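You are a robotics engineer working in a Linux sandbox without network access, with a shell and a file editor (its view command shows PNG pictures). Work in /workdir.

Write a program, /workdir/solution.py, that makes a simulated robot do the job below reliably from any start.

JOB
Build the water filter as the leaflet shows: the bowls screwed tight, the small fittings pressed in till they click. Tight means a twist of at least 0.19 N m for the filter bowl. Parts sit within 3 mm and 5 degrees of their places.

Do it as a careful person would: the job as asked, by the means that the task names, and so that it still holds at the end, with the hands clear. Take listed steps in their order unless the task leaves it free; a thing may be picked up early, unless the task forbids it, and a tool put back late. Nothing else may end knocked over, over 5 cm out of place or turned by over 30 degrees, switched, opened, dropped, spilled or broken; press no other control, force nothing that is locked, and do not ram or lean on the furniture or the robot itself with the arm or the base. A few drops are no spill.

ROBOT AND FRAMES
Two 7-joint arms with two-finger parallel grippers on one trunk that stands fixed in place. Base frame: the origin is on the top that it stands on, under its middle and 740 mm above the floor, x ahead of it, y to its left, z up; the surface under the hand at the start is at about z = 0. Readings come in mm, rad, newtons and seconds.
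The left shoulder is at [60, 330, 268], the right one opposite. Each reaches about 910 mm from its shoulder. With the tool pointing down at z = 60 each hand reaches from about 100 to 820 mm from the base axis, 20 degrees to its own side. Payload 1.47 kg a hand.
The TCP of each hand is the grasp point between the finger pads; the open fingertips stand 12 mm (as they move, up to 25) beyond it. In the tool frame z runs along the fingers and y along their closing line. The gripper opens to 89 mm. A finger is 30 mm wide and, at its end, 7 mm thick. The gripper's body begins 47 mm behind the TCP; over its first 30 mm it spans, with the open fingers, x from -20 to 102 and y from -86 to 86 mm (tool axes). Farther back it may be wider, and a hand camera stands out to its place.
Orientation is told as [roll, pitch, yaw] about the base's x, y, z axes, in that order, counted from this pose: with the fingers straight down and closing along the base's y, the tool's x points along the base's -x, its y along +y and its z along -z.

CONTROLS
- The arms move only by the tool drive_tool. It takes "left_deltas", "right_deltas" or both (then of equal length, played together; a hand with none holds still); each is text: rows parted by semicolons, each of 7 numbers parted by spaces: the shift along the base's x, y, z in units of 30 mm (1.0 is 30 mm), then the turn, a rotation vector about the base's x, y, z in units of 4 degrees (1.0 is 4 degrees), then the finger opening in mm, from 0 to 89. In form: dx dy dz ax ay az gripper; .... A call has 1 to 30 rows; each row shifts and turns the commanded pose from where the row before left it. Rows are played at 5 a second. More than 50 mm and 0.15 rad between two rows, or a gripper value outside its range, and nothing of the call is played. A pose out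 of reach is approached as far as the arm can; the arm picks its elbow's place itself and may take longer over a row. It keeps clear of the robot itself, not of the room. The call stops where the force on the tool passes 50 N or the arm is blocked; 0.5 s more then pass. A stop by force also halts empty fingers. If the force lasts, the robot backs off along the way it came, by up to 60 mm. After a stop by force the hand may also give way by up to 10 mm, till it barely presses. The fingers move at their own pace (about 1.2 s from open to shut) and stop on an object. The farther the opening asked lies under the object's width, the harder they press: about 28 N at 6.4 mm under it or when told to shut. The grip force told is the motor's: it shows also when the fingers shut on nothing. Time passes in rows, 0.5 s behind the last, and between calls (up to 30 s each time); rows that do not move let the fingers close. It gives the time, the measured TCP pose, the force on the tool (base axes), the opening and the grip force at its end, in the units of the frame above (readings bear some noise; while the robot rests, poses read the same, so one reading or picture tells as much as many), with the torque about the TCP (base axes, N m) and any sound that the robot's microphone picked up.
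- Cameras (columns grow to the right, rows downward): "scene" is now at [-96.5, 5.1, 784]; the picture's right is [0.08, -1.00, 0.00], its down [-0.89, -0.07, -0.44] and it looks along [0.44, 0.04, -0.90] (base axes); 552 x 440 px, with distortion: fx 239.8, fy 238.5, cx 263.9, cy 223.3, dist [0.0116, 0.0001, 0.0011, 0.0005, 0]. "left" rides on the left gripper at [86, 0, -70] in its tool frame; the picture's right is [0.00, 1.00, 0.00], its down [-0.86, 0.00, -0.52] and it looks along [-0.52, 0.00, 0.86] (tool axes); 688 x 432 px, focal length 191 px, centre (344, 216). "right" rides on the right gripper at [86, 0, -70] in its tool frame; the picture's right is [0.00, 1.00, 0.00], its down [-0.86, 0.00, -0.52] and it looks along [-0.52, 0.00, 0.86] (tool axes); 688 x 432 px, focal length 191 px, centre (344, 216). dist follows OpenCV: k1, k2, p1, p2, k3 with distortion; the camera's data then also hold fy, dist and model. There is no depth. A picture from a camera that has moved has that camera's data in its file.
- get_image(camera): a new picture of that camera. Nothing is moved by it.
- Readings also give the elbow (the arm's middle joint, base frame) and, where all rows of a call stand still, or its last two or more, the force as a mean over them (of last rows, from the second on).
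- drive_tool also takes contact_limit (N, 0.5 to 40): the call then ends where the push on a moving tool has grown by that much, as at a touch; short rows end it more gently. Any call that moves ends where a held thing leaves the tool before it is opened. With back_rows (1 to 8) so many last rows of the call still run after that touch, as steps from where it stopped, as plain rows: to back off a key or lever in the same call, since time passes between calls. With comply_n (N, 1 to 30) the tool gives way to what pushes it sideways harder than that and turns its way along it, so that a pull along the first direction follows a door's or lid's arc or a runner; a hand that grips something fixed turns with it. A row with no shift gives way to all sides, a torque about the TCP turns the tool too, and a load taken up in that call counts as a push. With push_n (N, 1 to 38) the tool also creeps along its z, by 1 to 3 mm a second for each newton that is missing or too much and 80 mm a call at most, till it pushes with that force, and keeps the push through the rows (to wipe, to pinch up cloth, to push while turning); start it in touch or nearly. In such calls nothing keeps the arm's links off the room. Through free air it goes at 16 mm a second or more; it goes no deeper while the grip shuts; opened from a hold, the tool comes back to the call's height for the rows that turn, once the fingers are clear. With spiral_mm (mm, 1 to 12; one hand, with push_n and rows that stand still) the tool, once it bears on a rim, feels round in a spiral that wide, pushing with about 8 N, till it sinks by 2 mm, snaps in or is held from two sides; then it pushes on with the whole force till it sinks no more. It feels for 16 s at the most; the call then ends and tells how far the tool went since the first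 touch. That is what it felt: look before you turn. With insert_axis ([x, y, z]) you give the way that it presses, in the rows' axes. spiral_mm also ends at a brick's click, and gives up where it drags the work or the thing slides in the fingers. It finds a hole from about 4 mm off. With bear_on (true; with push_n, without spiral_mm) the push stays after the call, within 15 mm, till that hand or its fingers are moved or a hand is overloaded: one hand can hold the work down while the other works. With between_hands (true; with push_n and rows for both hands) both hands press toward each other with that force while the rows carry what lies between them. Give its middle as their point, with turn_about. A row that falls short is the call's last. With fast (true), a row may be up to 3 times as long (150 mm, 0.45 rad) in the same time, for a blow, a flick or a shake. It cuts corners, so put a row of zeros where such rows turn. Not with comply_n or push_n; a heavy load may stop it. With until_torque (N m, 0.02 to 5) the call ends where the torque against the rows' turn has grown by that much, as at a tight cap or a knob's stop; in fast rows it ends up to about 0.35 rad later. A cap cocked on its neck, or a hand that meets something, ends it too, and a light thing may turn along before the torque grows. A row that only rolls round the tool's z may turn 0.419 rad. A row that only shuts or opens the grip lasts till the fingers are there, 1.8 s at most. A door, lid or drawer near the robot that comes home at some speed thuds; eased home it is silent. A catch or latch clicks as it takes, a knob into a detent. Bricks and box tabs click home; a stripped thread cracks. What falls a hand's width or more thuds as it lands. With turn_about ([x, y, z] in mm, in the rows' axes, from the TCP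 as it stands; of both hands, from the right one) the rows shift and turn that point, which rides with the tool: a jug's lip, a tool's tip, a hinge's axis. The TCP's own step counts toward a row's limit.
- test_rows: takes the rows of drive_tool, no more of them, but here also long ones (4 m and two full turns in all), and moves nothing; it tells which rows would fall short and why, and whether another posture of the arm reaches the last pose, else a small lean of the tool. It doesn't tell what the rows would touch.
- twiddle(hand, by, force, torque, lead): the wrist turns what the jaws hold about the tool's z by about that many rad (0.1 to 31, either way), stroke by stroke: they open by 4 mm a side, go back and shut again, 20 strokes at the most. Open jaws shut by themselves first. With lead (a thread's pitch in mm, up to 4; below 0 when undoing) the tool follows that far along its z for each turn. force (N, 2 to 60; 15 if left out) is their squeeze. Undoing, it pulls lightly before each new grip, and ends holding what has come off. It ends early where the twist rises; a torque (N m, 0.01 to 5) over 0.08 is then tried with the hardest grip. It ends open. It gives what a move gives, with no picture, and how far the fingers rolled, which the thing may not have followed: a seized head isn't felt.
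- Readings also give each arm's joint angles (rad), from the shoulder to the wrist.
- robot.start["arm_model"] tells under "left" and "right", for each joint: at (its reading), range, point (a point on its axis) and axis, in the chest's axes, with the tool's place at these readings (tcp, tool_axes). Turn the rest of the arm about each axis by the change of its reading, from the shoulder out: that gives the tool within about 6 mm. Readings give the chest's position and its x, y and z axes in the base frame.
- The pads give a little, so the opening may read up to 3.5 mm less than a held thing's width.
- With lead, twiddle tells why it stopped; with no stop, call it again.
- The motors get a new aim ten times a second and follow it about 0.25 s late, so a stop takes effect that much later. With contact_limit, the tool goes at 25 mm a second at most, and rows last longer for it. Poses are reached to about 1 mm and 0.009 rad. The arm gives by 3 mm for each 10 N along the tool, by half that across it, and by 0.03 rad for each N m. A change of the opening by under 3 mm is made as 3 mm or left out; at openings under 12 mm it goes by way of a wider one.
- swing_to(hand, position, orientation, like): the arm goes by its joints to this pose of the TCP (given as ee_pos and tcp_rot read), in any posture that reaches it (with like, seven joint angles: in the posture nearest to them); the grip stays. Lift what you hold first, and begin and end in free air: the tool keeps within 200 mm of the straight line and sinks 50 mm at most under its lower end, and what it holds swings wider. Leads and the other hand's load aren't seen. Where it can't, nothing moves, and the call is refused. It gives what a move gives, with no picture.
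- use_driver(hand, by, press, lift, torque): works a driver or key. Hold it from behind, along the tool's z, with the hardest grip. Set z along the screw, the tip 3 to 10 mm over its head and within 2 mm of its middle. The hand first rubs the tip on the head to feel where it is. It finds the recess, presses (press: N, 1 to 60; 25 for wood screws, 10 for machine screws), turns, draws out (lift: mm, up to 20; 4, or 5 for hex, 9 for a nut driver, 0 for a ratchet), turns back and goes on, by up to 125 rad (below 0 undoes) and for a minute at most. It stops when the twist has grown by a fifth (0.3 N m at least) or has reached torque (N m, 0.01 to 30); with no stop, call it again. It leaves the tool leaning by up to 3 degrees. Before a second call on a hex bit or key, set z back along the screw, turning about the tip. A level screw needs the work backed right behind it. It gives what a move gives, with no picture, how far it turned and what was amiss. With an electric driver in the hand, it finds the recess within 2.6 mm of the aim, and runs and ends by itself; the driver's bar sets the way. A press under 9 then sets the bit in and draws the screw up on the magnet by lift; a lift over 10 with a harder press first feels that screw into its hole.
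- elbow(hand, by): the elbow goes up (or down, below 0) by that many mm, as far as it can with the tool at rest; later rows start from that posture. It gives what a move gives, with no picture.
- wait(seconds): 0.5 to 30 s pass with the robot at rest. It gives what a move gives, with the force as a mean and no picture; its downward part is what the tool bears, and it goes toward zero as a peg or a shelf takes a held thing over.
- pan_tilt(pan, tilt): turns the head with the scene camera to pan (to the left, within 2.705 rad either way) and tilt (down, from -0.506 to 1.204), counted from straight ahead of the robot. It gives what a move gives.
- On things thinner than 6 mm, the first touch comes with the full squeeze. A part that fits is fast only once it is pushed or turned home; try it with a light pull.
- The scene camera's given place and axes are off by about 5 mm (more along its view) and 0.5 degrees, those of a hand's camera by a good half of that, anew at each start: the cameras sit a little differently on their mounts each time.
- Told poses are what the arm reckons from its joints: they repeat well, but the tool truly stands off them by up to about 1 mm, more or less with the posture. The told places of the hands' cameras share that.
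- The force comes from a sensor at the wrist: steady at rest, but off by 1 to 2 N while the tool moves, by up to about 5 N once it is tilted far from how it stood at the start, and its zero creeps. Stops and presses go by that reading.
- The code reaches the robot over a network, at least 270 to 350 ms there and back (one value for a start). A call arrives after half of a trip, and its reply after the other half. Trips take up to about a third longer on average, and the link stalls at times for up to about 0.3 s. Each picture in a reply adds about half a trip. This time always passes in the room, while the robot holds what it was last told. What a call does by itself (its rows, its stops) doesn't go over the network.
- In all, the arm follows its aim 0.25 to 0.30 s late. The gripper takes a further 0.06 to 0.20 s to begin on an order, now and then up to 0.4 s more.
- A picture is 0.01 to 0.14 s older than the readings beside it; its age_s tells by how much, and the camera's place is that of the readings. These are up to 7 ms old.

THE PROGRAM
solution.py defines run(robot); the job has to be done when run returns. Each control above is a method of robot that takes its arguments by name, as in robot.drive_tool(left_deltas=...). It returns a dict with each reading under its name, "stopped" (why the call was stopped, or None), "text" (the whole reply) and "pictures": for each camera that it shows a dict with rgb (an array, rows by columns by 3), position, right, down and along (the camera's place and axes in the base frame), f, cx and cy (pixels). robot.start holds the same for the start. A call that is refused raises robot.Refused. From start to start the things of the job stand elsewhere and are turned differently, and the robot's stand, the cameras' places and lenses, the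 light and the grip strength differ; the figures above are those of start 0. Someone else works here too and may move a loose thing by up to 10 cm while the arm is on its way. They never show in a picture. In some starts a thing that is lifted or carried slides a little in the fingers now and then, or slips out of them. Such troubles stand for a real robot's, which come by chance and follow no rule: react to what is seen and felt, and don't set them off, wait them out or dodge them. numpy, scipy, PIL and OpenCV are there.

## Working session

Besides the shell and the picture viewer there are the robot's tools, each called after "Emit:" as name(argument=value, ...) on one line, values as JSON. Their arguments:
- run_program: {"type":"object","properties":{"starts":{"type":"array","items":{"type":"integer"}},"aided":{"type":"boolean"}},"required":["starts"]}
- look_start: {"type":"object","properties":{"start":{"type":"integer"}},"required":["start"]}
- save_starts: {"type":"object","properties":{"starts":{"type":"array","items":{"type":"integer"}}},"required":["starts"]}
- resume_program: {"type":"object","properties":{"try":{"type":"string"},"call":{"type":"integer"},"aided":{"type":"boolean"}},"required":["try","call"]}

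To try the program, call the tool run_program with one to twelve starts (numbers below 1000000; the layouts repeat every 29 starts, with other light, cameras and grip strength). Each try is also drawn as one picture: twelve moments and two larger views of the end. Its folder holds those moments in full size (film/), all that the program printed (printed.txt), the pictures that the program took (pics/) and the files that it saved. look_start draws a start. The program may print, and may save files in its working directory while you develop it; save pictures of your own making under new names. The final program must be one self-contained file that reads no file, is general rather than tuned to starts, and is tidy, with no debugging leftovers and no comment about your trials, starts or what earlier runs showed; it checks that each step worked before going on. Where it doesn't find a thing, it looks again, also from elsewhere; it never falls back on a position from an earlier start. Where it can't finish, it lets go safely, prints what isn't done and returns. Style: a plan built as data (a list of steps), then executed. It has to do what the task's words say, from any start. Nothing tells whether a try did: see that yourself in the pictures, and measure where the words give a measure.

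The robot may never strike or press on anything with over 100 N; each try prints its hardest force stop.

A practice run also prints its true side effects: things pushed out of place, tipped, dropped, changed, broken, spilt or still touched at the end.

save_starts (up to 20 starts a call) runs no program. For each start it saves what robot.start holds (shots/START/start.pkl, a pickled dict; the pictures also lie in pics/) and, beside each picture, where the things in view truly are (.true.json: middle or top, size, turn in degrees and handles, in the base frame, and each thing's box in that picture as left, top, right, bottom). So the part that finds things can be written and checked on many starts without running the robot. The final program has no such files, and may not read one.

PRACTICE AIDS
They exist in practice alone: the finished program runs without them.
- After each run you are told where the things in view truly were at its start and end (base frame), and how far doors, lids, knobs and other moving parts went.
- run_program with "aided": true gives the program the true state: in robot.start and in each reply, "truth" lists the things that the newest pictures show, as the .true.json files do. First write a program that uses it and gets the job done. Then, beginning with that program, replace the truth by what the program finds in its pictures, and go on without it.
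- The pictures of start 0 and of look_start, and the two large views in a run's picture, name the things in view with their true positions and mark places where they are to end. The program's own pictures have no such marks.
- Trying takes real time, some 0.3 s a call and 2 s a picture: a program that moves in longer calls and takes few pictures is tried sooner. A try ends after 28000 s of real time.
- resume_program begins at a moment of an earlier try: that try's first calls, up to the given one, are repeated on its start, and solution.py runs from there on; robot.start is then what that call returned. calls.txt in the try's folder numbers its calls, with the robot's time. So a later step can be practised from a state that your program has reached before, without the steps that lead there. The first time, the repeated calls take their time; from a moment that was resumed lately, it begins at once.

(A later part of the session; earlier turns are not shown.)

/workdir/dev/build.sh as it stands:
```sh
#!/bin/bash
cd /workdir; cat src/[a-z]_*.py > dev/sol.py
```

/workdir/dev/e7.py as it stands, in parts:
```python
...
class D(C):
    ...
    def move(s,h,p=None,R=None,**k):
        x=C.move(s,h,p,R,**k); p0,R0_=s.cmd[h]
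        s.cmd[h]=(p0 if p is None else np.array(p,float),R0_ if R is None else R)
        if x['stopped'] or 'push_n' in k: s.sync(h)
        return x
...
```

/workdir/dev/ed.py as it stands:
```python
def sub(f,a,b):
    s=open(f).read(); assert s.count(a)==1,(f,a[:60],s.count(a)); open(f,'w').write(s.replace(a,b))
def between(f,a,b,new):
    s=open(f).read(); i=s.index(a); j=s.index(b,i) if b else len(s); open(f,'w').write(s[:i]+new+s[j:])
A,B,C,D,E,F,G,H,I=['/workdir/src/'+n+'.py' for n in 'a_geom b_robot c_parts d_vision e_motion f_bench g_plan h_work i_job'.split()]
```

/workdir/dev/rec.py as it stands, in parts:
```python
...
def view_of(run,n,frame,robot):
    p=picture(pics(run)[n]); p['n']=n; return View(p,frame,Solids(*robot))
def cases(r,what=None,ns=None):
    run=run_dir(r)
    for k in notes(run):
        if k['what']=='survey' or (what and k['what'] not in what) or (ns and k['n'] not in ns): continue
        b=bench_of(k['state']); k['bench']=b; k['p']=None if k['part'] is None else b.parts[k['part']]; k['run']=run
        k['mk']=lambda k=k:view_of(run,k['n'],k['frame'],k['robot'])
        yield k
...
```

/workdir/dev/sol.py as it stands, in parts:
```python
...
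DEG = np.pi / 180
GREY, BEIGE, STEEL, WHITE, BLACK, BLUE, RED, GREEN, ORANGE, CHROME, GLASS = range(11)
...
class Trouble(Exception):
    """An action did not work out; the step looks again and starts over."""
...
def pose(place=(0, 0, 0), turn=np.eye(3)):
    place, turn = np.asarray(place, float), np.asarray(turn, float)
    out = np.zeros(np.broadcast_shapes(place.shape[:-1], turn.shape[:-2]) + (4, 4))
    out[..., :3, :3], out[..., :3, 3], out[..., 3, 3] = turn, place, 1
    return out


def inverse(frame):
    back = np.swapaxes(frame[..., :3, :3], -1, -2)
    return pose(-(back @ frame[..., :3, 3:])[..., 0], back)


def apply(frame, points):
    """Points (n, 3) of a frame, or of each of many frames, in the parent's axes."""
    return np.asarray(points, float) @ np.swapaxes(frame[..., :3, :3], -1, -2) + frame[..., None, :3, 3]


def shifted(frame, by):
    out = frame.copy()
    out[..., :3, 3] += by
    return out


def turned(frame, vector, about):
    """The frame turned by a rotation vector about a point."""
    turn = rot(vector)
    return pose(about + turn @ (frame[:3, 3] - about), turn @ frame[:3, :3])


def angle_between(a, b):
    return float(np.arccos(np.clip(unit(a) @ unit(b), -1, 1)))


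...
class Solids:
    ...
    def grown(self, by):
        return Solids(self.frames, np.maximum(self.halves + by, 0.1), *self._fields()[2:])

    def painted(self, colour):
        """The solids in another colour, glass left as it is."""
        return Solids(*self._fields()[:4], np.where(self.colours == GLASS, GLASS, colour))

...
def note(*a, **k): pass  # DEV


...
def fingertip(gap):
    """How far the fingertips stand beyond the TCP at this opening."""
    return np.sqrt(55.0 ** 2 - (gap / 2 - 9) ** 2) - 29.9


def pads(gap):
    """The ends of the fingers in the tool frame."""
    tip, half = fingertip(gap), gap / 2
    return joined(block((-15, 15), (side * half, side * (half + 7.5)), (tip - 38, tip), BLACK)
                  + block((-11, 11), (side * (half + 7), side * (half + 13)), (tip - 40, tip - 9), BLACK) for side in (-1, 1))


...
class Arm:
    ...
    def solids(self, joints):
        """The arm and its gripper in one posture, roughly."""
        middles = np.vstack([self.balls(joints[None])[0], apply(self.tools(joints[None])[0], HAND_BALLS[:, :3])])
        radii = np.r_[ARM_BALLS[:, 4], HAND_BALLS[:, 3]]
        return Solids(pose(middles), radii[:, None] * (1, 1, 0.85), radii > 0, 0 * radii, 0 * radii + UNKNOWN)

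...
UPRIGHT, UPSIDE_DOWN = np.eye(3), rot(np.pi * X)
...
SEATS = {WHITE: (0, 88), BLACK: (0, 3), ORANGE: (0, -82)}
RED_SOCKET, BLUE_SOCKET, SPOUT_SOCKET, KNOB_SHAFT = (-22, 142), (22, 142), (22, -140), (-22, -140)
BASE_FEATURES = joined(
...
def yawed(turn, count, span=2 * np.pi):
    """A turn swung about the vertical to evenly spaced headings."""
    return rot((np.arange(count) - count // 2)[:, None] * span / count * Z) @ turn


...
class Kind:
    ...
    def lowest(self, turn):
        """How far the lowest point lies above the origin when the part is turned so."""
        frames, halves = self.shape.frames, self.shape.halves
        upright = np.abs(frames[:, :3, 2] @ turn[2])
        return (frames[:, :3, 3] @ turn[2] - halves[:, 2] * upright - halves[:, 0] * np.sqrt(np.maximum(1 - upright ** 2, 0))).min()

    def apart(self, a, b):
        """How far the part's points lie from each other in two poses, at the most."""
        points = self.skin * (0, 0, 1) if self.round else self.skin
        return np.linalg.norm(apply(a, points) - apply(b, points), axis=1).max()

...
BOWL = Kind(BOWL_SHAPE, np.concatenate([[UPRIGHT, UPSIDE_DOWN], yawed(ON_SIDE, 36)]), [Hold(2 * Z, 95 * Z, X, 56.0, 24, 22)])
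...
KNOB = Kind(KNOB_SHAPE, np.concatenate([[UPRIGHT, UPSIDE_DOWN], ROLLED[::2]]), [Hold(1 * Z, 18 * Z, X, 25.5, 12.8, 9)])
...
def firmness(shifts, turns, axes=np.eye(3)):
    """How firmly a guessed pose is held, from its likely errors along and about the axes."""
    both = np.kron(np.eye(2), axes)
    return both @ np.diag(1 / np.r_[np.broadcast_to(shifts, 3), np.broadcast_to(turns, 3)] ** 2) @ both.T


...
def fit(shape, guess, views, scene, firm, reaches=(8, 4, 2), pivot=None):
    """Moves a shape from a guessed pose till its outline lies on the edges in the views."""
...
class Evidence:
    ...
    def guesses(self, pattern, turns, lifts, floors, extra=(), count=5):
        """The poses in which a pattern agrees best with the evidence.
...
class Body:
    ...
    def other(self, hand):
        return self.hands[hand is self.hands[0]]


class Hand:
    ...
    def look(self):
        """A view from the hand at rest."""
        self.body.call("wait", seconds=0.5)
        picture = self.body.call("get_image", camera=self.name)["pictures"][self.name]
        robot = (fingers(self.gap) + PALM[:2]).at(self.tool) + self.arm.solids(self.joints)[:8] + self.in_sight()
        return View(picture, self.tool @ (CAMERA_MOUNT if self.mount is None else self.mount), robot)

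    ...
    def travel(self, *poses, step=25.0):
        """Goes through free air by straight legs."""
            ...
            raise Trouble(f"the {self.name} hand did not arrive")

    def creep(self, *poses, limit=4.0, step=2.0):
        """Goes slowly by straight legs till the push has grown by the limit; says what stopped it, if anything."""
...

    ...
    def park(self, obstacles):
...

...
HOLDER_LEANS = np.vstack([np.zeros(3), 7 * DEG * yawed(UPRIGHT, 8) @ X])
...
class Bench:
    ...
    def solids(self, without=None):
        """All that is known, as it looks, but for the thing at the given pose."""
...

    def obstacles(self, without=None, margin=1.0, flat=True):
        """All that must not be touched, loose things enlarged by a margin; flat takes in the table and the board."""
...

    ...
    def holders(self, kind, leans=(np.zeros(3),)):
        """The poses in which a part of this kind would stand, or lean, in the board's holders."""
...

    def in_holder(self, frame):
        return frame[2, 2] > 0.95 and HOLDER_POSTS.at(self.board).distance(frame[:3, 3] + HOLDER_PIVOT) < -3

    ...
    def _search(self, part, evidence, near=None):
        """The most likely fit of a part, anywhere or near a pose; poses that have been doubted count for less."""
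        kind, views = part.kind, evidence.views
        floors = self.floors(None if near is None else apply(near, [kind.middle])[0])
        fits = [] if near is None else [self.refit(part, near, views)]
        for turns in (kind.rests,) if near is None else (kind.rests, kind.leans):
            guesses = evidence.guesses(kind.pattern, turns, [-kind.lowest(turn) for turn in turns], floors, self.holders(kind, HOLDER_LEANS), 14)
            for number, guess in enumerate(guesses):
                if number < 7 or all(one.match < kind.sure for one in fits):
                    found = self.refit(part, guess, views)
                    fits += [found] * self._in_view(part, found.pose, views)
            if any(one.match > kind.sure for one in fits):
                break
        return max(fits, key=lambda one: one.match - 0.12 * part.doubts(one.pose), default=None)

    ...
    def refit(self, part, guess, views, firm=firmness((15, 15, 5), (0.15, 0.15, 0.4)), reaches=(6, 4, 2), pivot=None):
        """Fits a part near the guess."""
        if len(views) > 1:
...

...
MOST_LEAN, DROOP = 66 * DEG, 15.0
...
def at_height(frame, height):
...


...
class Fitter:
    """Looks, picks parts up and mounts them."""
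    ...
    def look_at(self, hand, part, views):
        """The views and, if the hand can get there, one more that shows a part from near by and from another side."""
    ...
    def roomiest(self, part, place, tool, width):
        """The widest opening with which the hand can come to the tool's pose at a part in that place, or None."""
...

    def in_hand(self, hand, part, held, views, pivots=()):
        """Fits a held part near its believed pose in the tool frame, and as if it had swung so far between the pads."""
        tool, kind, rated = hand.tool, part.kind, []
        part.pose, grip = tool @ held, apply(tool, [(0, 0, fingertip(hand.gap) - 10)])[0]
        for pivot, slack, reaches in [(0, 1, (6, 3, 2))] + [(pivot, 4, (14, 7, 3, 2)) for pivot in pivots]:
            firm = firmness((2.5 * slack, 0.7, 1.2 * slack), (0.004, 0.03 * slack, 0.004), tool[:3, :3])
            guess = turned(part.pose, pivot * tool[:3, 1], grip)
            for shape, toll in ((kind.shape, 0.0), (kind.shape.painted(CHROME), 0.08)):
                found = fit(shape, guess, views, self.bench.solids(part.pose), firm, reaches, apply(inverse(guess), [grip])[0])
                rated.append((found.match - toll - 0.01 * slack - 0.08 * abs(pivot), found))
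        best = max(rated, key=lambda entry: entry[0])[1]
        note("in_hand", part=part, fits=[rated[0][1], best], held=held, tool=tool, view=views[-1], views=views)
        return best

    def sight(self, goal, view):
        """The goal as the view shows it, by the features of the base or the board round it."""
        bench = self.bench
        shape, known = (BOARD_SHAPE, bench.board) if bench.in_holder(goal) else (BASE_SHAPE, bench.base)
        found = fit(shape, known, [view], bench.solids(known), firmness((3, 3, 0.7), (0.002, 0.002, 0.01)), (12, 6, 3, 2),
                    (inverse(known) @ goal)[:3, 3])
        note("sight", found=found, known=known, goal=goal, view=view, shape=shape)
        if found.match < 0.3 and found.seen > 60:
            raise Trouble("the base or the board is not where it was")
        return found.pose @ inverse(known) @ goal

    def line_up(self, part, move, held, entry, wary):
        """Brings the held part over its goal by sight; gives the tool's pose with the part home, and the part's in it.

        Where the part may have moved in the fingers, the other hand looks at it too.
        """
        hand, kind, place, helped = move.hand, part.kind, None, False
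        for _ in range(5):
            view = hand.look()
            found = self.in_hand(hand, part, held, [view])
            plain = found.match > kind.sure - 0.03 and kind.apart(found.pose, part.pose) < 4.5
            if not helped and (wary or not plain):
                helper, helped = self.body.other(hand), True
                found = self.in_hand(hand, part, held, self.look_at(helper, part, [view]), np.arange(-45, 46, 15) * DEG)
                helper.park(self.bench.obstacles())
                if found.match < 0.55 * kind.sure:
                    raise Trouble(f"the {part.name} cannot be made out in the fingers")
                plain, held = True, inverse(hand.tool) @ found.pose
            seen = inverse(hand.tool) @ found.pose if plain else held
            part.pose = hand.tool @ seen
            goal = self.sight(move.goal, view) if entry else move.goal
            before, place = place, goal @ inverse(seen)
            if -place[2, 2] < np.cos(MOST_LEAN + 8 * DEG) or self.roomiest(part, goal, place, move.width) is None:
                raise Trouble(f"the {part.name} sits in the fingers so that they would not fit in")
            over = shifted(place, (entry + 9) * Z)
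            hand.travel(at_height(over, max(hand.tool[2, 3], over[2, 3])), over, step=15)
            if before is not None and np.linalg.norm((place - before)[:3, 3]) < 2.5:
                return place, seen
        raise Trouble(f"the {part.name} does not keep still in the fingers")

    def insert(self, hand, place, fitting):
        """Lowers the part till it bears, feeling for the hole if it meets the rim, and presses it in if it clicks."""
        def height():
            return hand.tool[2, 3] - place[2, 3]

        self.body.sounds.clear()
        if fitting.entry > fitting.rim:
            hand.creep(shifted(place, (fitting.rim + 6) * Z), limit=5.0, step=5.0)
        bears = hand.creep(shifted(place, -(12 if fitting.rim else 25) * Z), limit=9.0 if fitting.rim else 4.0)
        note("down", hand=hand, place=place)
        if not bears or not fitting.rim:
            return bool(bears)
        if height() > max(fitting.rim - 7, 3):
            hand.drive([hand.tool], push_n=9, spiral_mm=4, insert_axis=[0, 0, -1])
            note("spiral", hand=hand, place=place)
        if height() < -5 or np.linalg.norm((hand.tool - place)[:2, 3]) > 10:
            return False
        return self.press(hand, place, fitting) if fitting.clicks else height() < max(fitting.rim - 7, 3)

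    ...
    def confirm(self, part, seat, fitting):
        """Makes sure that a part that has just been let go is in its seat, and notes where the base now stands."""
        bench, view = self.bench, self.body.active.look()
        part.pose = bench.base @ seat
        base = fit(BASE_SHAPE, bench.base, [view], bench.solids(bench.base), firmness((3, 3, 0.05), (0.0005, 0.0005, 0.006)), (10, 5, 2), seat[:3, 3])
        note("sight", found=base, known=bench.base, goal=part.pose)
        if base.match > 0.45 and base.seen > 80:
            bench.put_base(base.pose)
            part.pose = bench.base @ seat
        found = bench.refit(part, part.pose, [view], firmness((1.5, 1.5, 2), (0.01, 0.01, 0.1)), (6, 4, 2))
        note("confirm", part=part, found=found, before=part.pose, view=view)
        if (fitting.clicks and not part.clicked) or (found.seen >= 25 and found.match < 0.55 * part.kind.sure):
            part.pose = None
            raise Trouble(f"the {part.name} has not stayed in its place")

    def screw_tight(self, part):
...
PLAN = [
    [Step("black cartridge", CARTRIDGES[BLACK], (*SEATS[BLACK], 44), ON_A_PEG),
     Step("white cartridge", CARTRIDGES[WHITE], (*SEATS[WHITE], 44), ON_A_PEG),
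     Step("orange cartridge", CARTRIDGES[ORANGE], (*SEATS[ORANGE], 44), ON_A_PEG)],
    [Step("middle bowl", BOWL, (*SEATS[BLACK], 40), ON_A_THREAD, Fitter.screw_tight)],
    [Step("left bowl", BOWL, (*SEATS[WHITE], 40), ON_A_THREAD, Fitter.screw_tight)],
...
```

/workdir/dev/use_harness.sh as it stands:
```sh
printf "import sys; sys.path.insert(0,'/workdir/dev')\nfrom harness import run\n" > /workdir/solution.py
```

View /tmp/m.png

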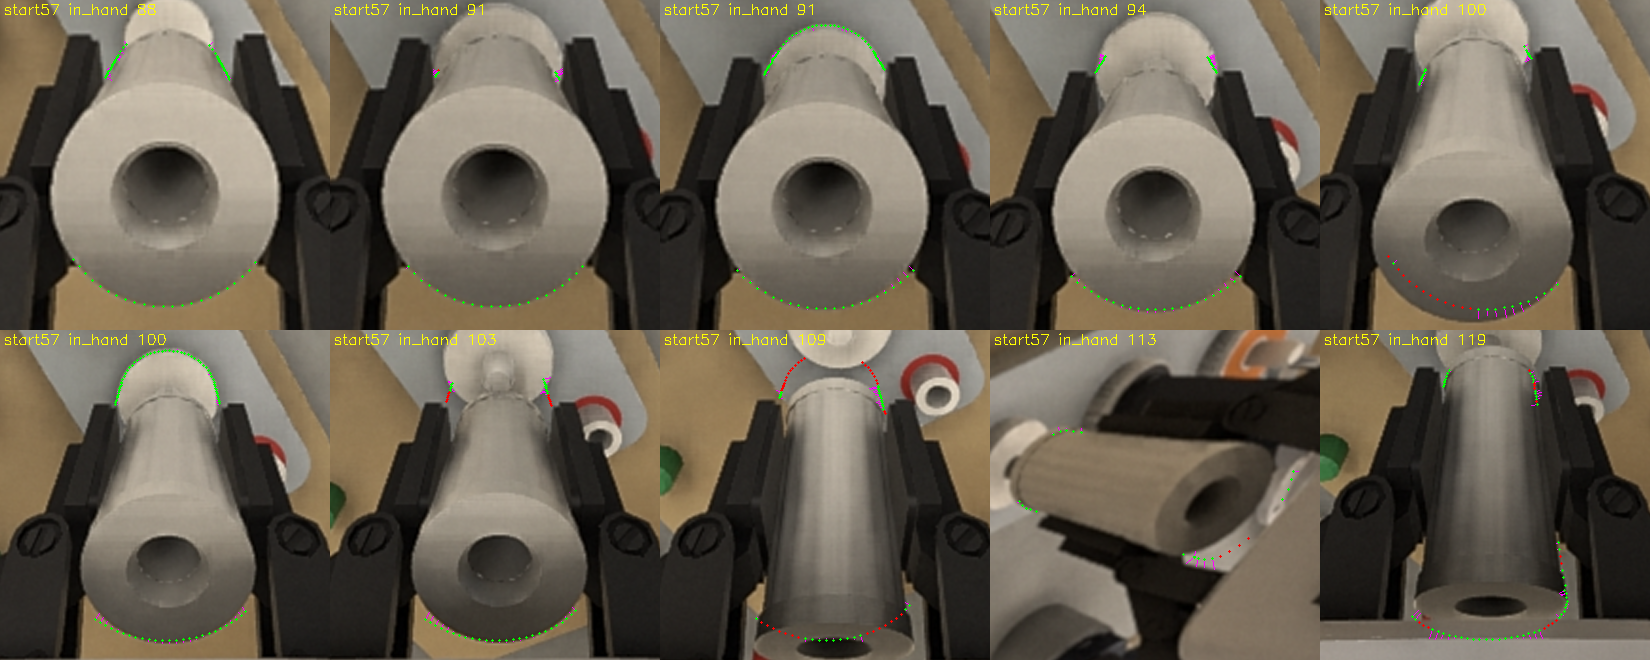

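```bash
cd /workdir/dev
cat > t_ih2.py <<'E'
import sys; sys.path.insert(0,'/workdir/dev')
from rec import *
import types,collections
np.set_printoptions(precision=1,suppress=True)
R=collections.defaultdict(list)
for r in sys.argv[1:]:
    for k in cases(r,['in_hand']):
        p=k['p']; ts=[t for t in k['truth'] if (p.name.split()[-1] if 'cartr' not in p.name else p.name) in t['name']]
        if not ts or p.kind is BOWL or p.kind is KNOB: continue
        views=[view_of(k['run'],*m) for m in k['more']]+[k['mk']()]
        f=types.SimpleNamespace(bench=k['bench']); h=types.SimpleNamespace(tool=k['tool'],gap=35.0 if 'cartr' in p.name else 15.)
        for wide in ((0,1) if len(views)>1 or 'white' in p.name else (0,)):
            b=Fitter.in_hand(f,h,p,k['held'],views,np.arange(-45,46,15)*DEG if wide else ())
            e=np.linalg.norm(apply(b.pose,[p.kind.middle])[0]-ts[0]['centre']); tl=angle_between(b.pose[:3,2],Z)/DEG; tl=min(abs(tl-ts[0]['tilt']),abs(180-tl-ts[0]['tilt']))
            R[p.name[:6],wide,len(views)].append((b.match,b.seen,e,tl))
for k,v in sorted(R.items()): v=np.array(v); print(k,len(v),'match %.2f'%np.median(v[:,0]),'low',(v[:,0]<.72).sum(),'med',np.median(v,0)[1:],'bad',((v[:,2]>4.5)|(v[:,3]>5)).sum())
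E
RUNS="018_start30 018_start55 018_start6 018_start9 021_start30 021_start37 021_start45 021_start50 021_start55 021_start57"
mkdir -p /tmp/old; cp sol.py /tmp/old/sol.py
(OMP_NUM_THREADS=1 python3 t_ih2.py $RUNS > /tmp/o1.txt 2>&1 &) ; sleep 5
python3 - <<'E'
from ed import *
sub(C,'(22, -140), (-22, -140)','(22, -140), (-24, -141)')
between(H,'    def in_hand(self','    def sight(self','''    def in_hand(self, hand, part, held, views, pivots=()):
        """Fits a held part near its believed pose in the tool frame, and as if it had swung so far between the pads.

        Things of the part's own colour count as larger than they are, so that their outline is not taken for the part's.
        """
        tool, kind, rated = hand.tool, part.kind, []
        part.pose, grip = tool @ held, apply(tool, [(0, 0, fingertip(hand.gap) - 10)])[0]
        scene = self.bench.solids(part.pose)
        alike = scene[np.isin(scene.colours, kind.shape.colours)].grown(2.5)
        looks = (kind.shape, scene + alike, 0.0), (kind.shape.painted(CHROME), scene + alike[alike.colours != GLASS].painted(CHROME), 0.08)
        for pivot, slack, reaches in [(0, 1, (6, 3, 2))] + [(pivot, 4, (14, 7, 3, 2)) for pivot in pivots]:
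            firm = firmness((2.5 * slack, 0.7, 1.2 * slack), (0.004, 0.03 * slack, 0.004), tool[:3, :3])
            guess = turned(part.pose, pivot * tool[:3, 1], grip)
            for shape, things, toll in looks:
                found = fit(shape, guess, views, things, firm, reaches, apply(inverse(guess), [grip])[0])
                rated.append((found.match - toll - 0.01 * slack - 0.08 * abs(pivot), found))
        best = max(rated, key=lambda entry: entry[0])[1]
        note("in_hand", part=part, fits=[rated[0][1], best], held=held, tool=tool, view=views[-1], views=views)
        return best

''')
between(H,'        hand, kind, place, helped = ','    def insert(self','''        hand, kind, place, helped = move.hand, part.kind, None, False
        for _ in range(7):
            view = hand.look()
            found = self.in_hand(hand, part, held, [view])
            plain = found.match > kind.sure - 0.03 and kind.apart(found.pose, part.pose) < 4.5
            if wary or not (plain or helped):
                hand.travel(at_height(hand.tool, move.across[-1, 2, 3]))
                view, helper = hand.look(), self.body.other(hand)
                part.pose = hand.tool @ held
                found = self.in_hand(hand, part, held, self.look_at(helper, part, [view]), np.arange(-45, 46, 15) * DEG)
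                helper.park(self.bench.obstacles())
                if found.match < 0.55 * kind.sure:
                    raise Trouble(f"the {part.name} cannot be made out in the fingers")
                plain, helped, place, held = True, True, None, inverse(hand.tool) @ found.pose
            seen = inverse(hand.tool) @ found.pose if plain else held
            part.pose = hand.tool @ seen
            goal = self.sight(move.goal, view) if entry else move.goal
            before, place = place, goal @ inverse(seen)
            if -place[2, 2] < np.cos(MOST_LEAN + 8 * DEG) or self.roomiest(part, goal, place, move.width) is None:
                raise Trouble(f"the {part.name} sits in the fingers so that they would not fit in")
            over = shifted(place, (entry + 9) * Z)
            height = max(hand.tool[2, 3], over[2, 3])
            hand.travel(at_height(over, height), at_height(over, min(height, over[2, 3] + 20)), step=15)
            wary = bool(hand.creep(over, limit=6.0, step=5.0))
            if not wary and before is not None and np.linalg.norm((place - before)[:3, 3]) < 2.5:
                return place, seen
        raise Trouble(f"the {part.name} does not keep still in the fingers")

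''')
sub(H,'''        if (fitting.clicks and not part.clicked) or (found.seen >= 25 and found.match < 0.55 * part.kind.sure):
            part.pose = None
            raise Trouble(f"the {part.name} has not stayed in its place")
''','''        if found.seen >= 25 and found.match < 0.55 * part.kind.sure:
            part.pose = None
            raise Trouble(f"the {part.name} has not stayed in its place")
        if fitting.clicks and not part.clicked:
            raise Trouble(f"the {part.name} has not clicked in")
''')
sub(F,'''    def in_holder(self, frame):''','''    def sockets(self, kind):
        """The poses in which a part of this kind would stand in the base's sockets."""
        places, turns = (RED_SOCKET, BLUE_SOCKET, SPOUT_SOCKET), yawed(UPRIGHT, 1 if kind.round else 24)
        return [self.base @ pose((*place, 35), turn) for place, turn in product(places, turns) if kind.fits_holder]

    def in_holder(self, frame):''')
sub(F,'''            guesses = evidence.guesses(kind.pattern, turns, [-kind.lowest(turn) for turn in turns], floors, self.holders(kind, HOLDER_LEANS), 14)
''','''            guesses = evidence.guesses(kind.pattern, turns, [-kind.lowest(turn) for turn in turns], floors, upright, 14)
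''')
sub(F,'''        fits = [] if near is None else [self.refit(part, near, views)]
''','''        fits = [] if near is None else [self.refit(part, near, views)]
        upright = self.holders(kind, HOLDER_LEANS) + self.sockets(kind)
''')
E
bash build.sh; OMP_NUM_THREADS=1 python3 t_ih2.py $RUNS > /tmp/o2.txt 2>&1; sleep 20; paste -d'|' /tmp/o1.txt /tmp/o2.txt
```

```text
('black ', 0, 1) 12 match 0.95 low 2 med [79.5  1.5  0.6] bad 2|('black ', 0, 1) 12 match 0.94 low 3 med [76.5  1.4  0.6] bad 3
('black ', 0, 2) 2 match 0.35 low 2 med [170.   15.6  20.3] bad 2|('black ', 0, 2) 2 match 0.35 low 2 med [170.   15.6  20.3] bad 2
('black ', 1, 2) 2 match 0.81 low 1 med [166.5   3.6   3.1] bad 1|('black ', 1, 2) 2 match 0.81 low 1 med [164.    3.6   3.1] bad 1
('flush ', 0, 1) 18 match 0.90 low 1 med [66.   1.3  0.8] bad 0|('flush ', 0, 1) 18 match 0.90 low 1 med [66.   1.3  0.8] bad 0
('flush ', 0, 2) 1 match 0.71 low 1 med [90.   1.5  0.8] bad 0|('flush ', 0, 2) 1 match 0.71 low 1 med [90.   1.5  0.8] bad 0
('flush ', 1, 2) 1 match 0.84 low 0 med [78.   1.9  4.6] bad 0|('flush ', 1, 2) 1 match 0.84 low 0 med [76.   2.   5.3] bad 1
('inlet ', 0, 1) 62 match 0.91 low 6 med [92.   1.3  0.5] bad 4|('inlet ', 0, 1) 62 match 0.91 low 6 med [90.   1.3  0.5] bad 4
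('inlet ', 0, 2) 13 match 0.81 low 3 med [127.    1.3   0.7] bad 2|('inlet ', 0, 2) 13 match 0.81 low 3 med [129.    1.3   0.6] bad 2
('inlet ', 1, 2) 13 match 0.81 low 3 med [127.    1.3   0.7] bad 2|('inlet ', 1, 2) 13 match 0.81 low 3 med [129.    1.1   0.6] bad 2
('orange', 0, 1) 14 match 0.95 low 0 med [98.   1.1  0.1] bad 0|('orange', 0, 1) 14 match 0.95 low 1 med [97.   1.2  0.1] bad 0
('spout', 0, 1) 20 match 0.74 low 9 med [175.5   1.9   0.5] bad 2|('spout', 0, 1) 20 match 0.74 low 9 med [175.5   1.9   0.5] bad 2
('spout', 0, 2) 4 match 0.61 low 2 med [180.    1.8   1.5] bad 0|('spout', 0, 2) 4 match 0.60 low 2 med [180.    1.8   1.5] bad 0
('spout', 1, 2) 4 match 0.72 low 2 med [196.    1.8   0.4] bad 1|('spout', 1, 2) 4 match 0.71 low 2 med [195.5   1.8   0.3] bad 1
('white ', 0, 1) 27 match 0.66 low 17 med [92.   2.9  0.6] bad 11|('white ', 0, 1) 27 match 0.70 low 15 med [66.   2.9  0.6] bad 9
('white ', 0, 2) 9 match 0.62 low 7 med [130.    1.1   0.2] bad 1|('white ', 0, 2) 9 match 0.62 low 7 med [130.    1.1   0.2] bad 1
('white ', 1, 1) 27 match 0.77 low 6 med [85.   6.5  4.7] bad 17|('white ', 1, 1) 27 match 0.80 low 7 med [70.   5.1  2.5] bad 15
('white ', 1, 2) 9 match 0.71 low 7 med [131.    2.1   0.9] bad 2|('white ', 1, 2) 9 match 0.71 low 6 med [130.    2.1   0.9] bad 3
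```

```bash
cd /workdir; ls; wc -l src/*.py solution.py
```

```text
dev
pics
runs
shots
solution.py
src
start0
   287 src/a_geom.py
   205 src/b_robot.py
   131 src/c_parts.py
   244 src/d_vision.py
   148 src/e_motion.py
   202 src/f_bench.py
   278 src/g_plan.py
   434 src/h_work.py
   102 src/i_job.py
  1990 solution.py
  4021 total
```

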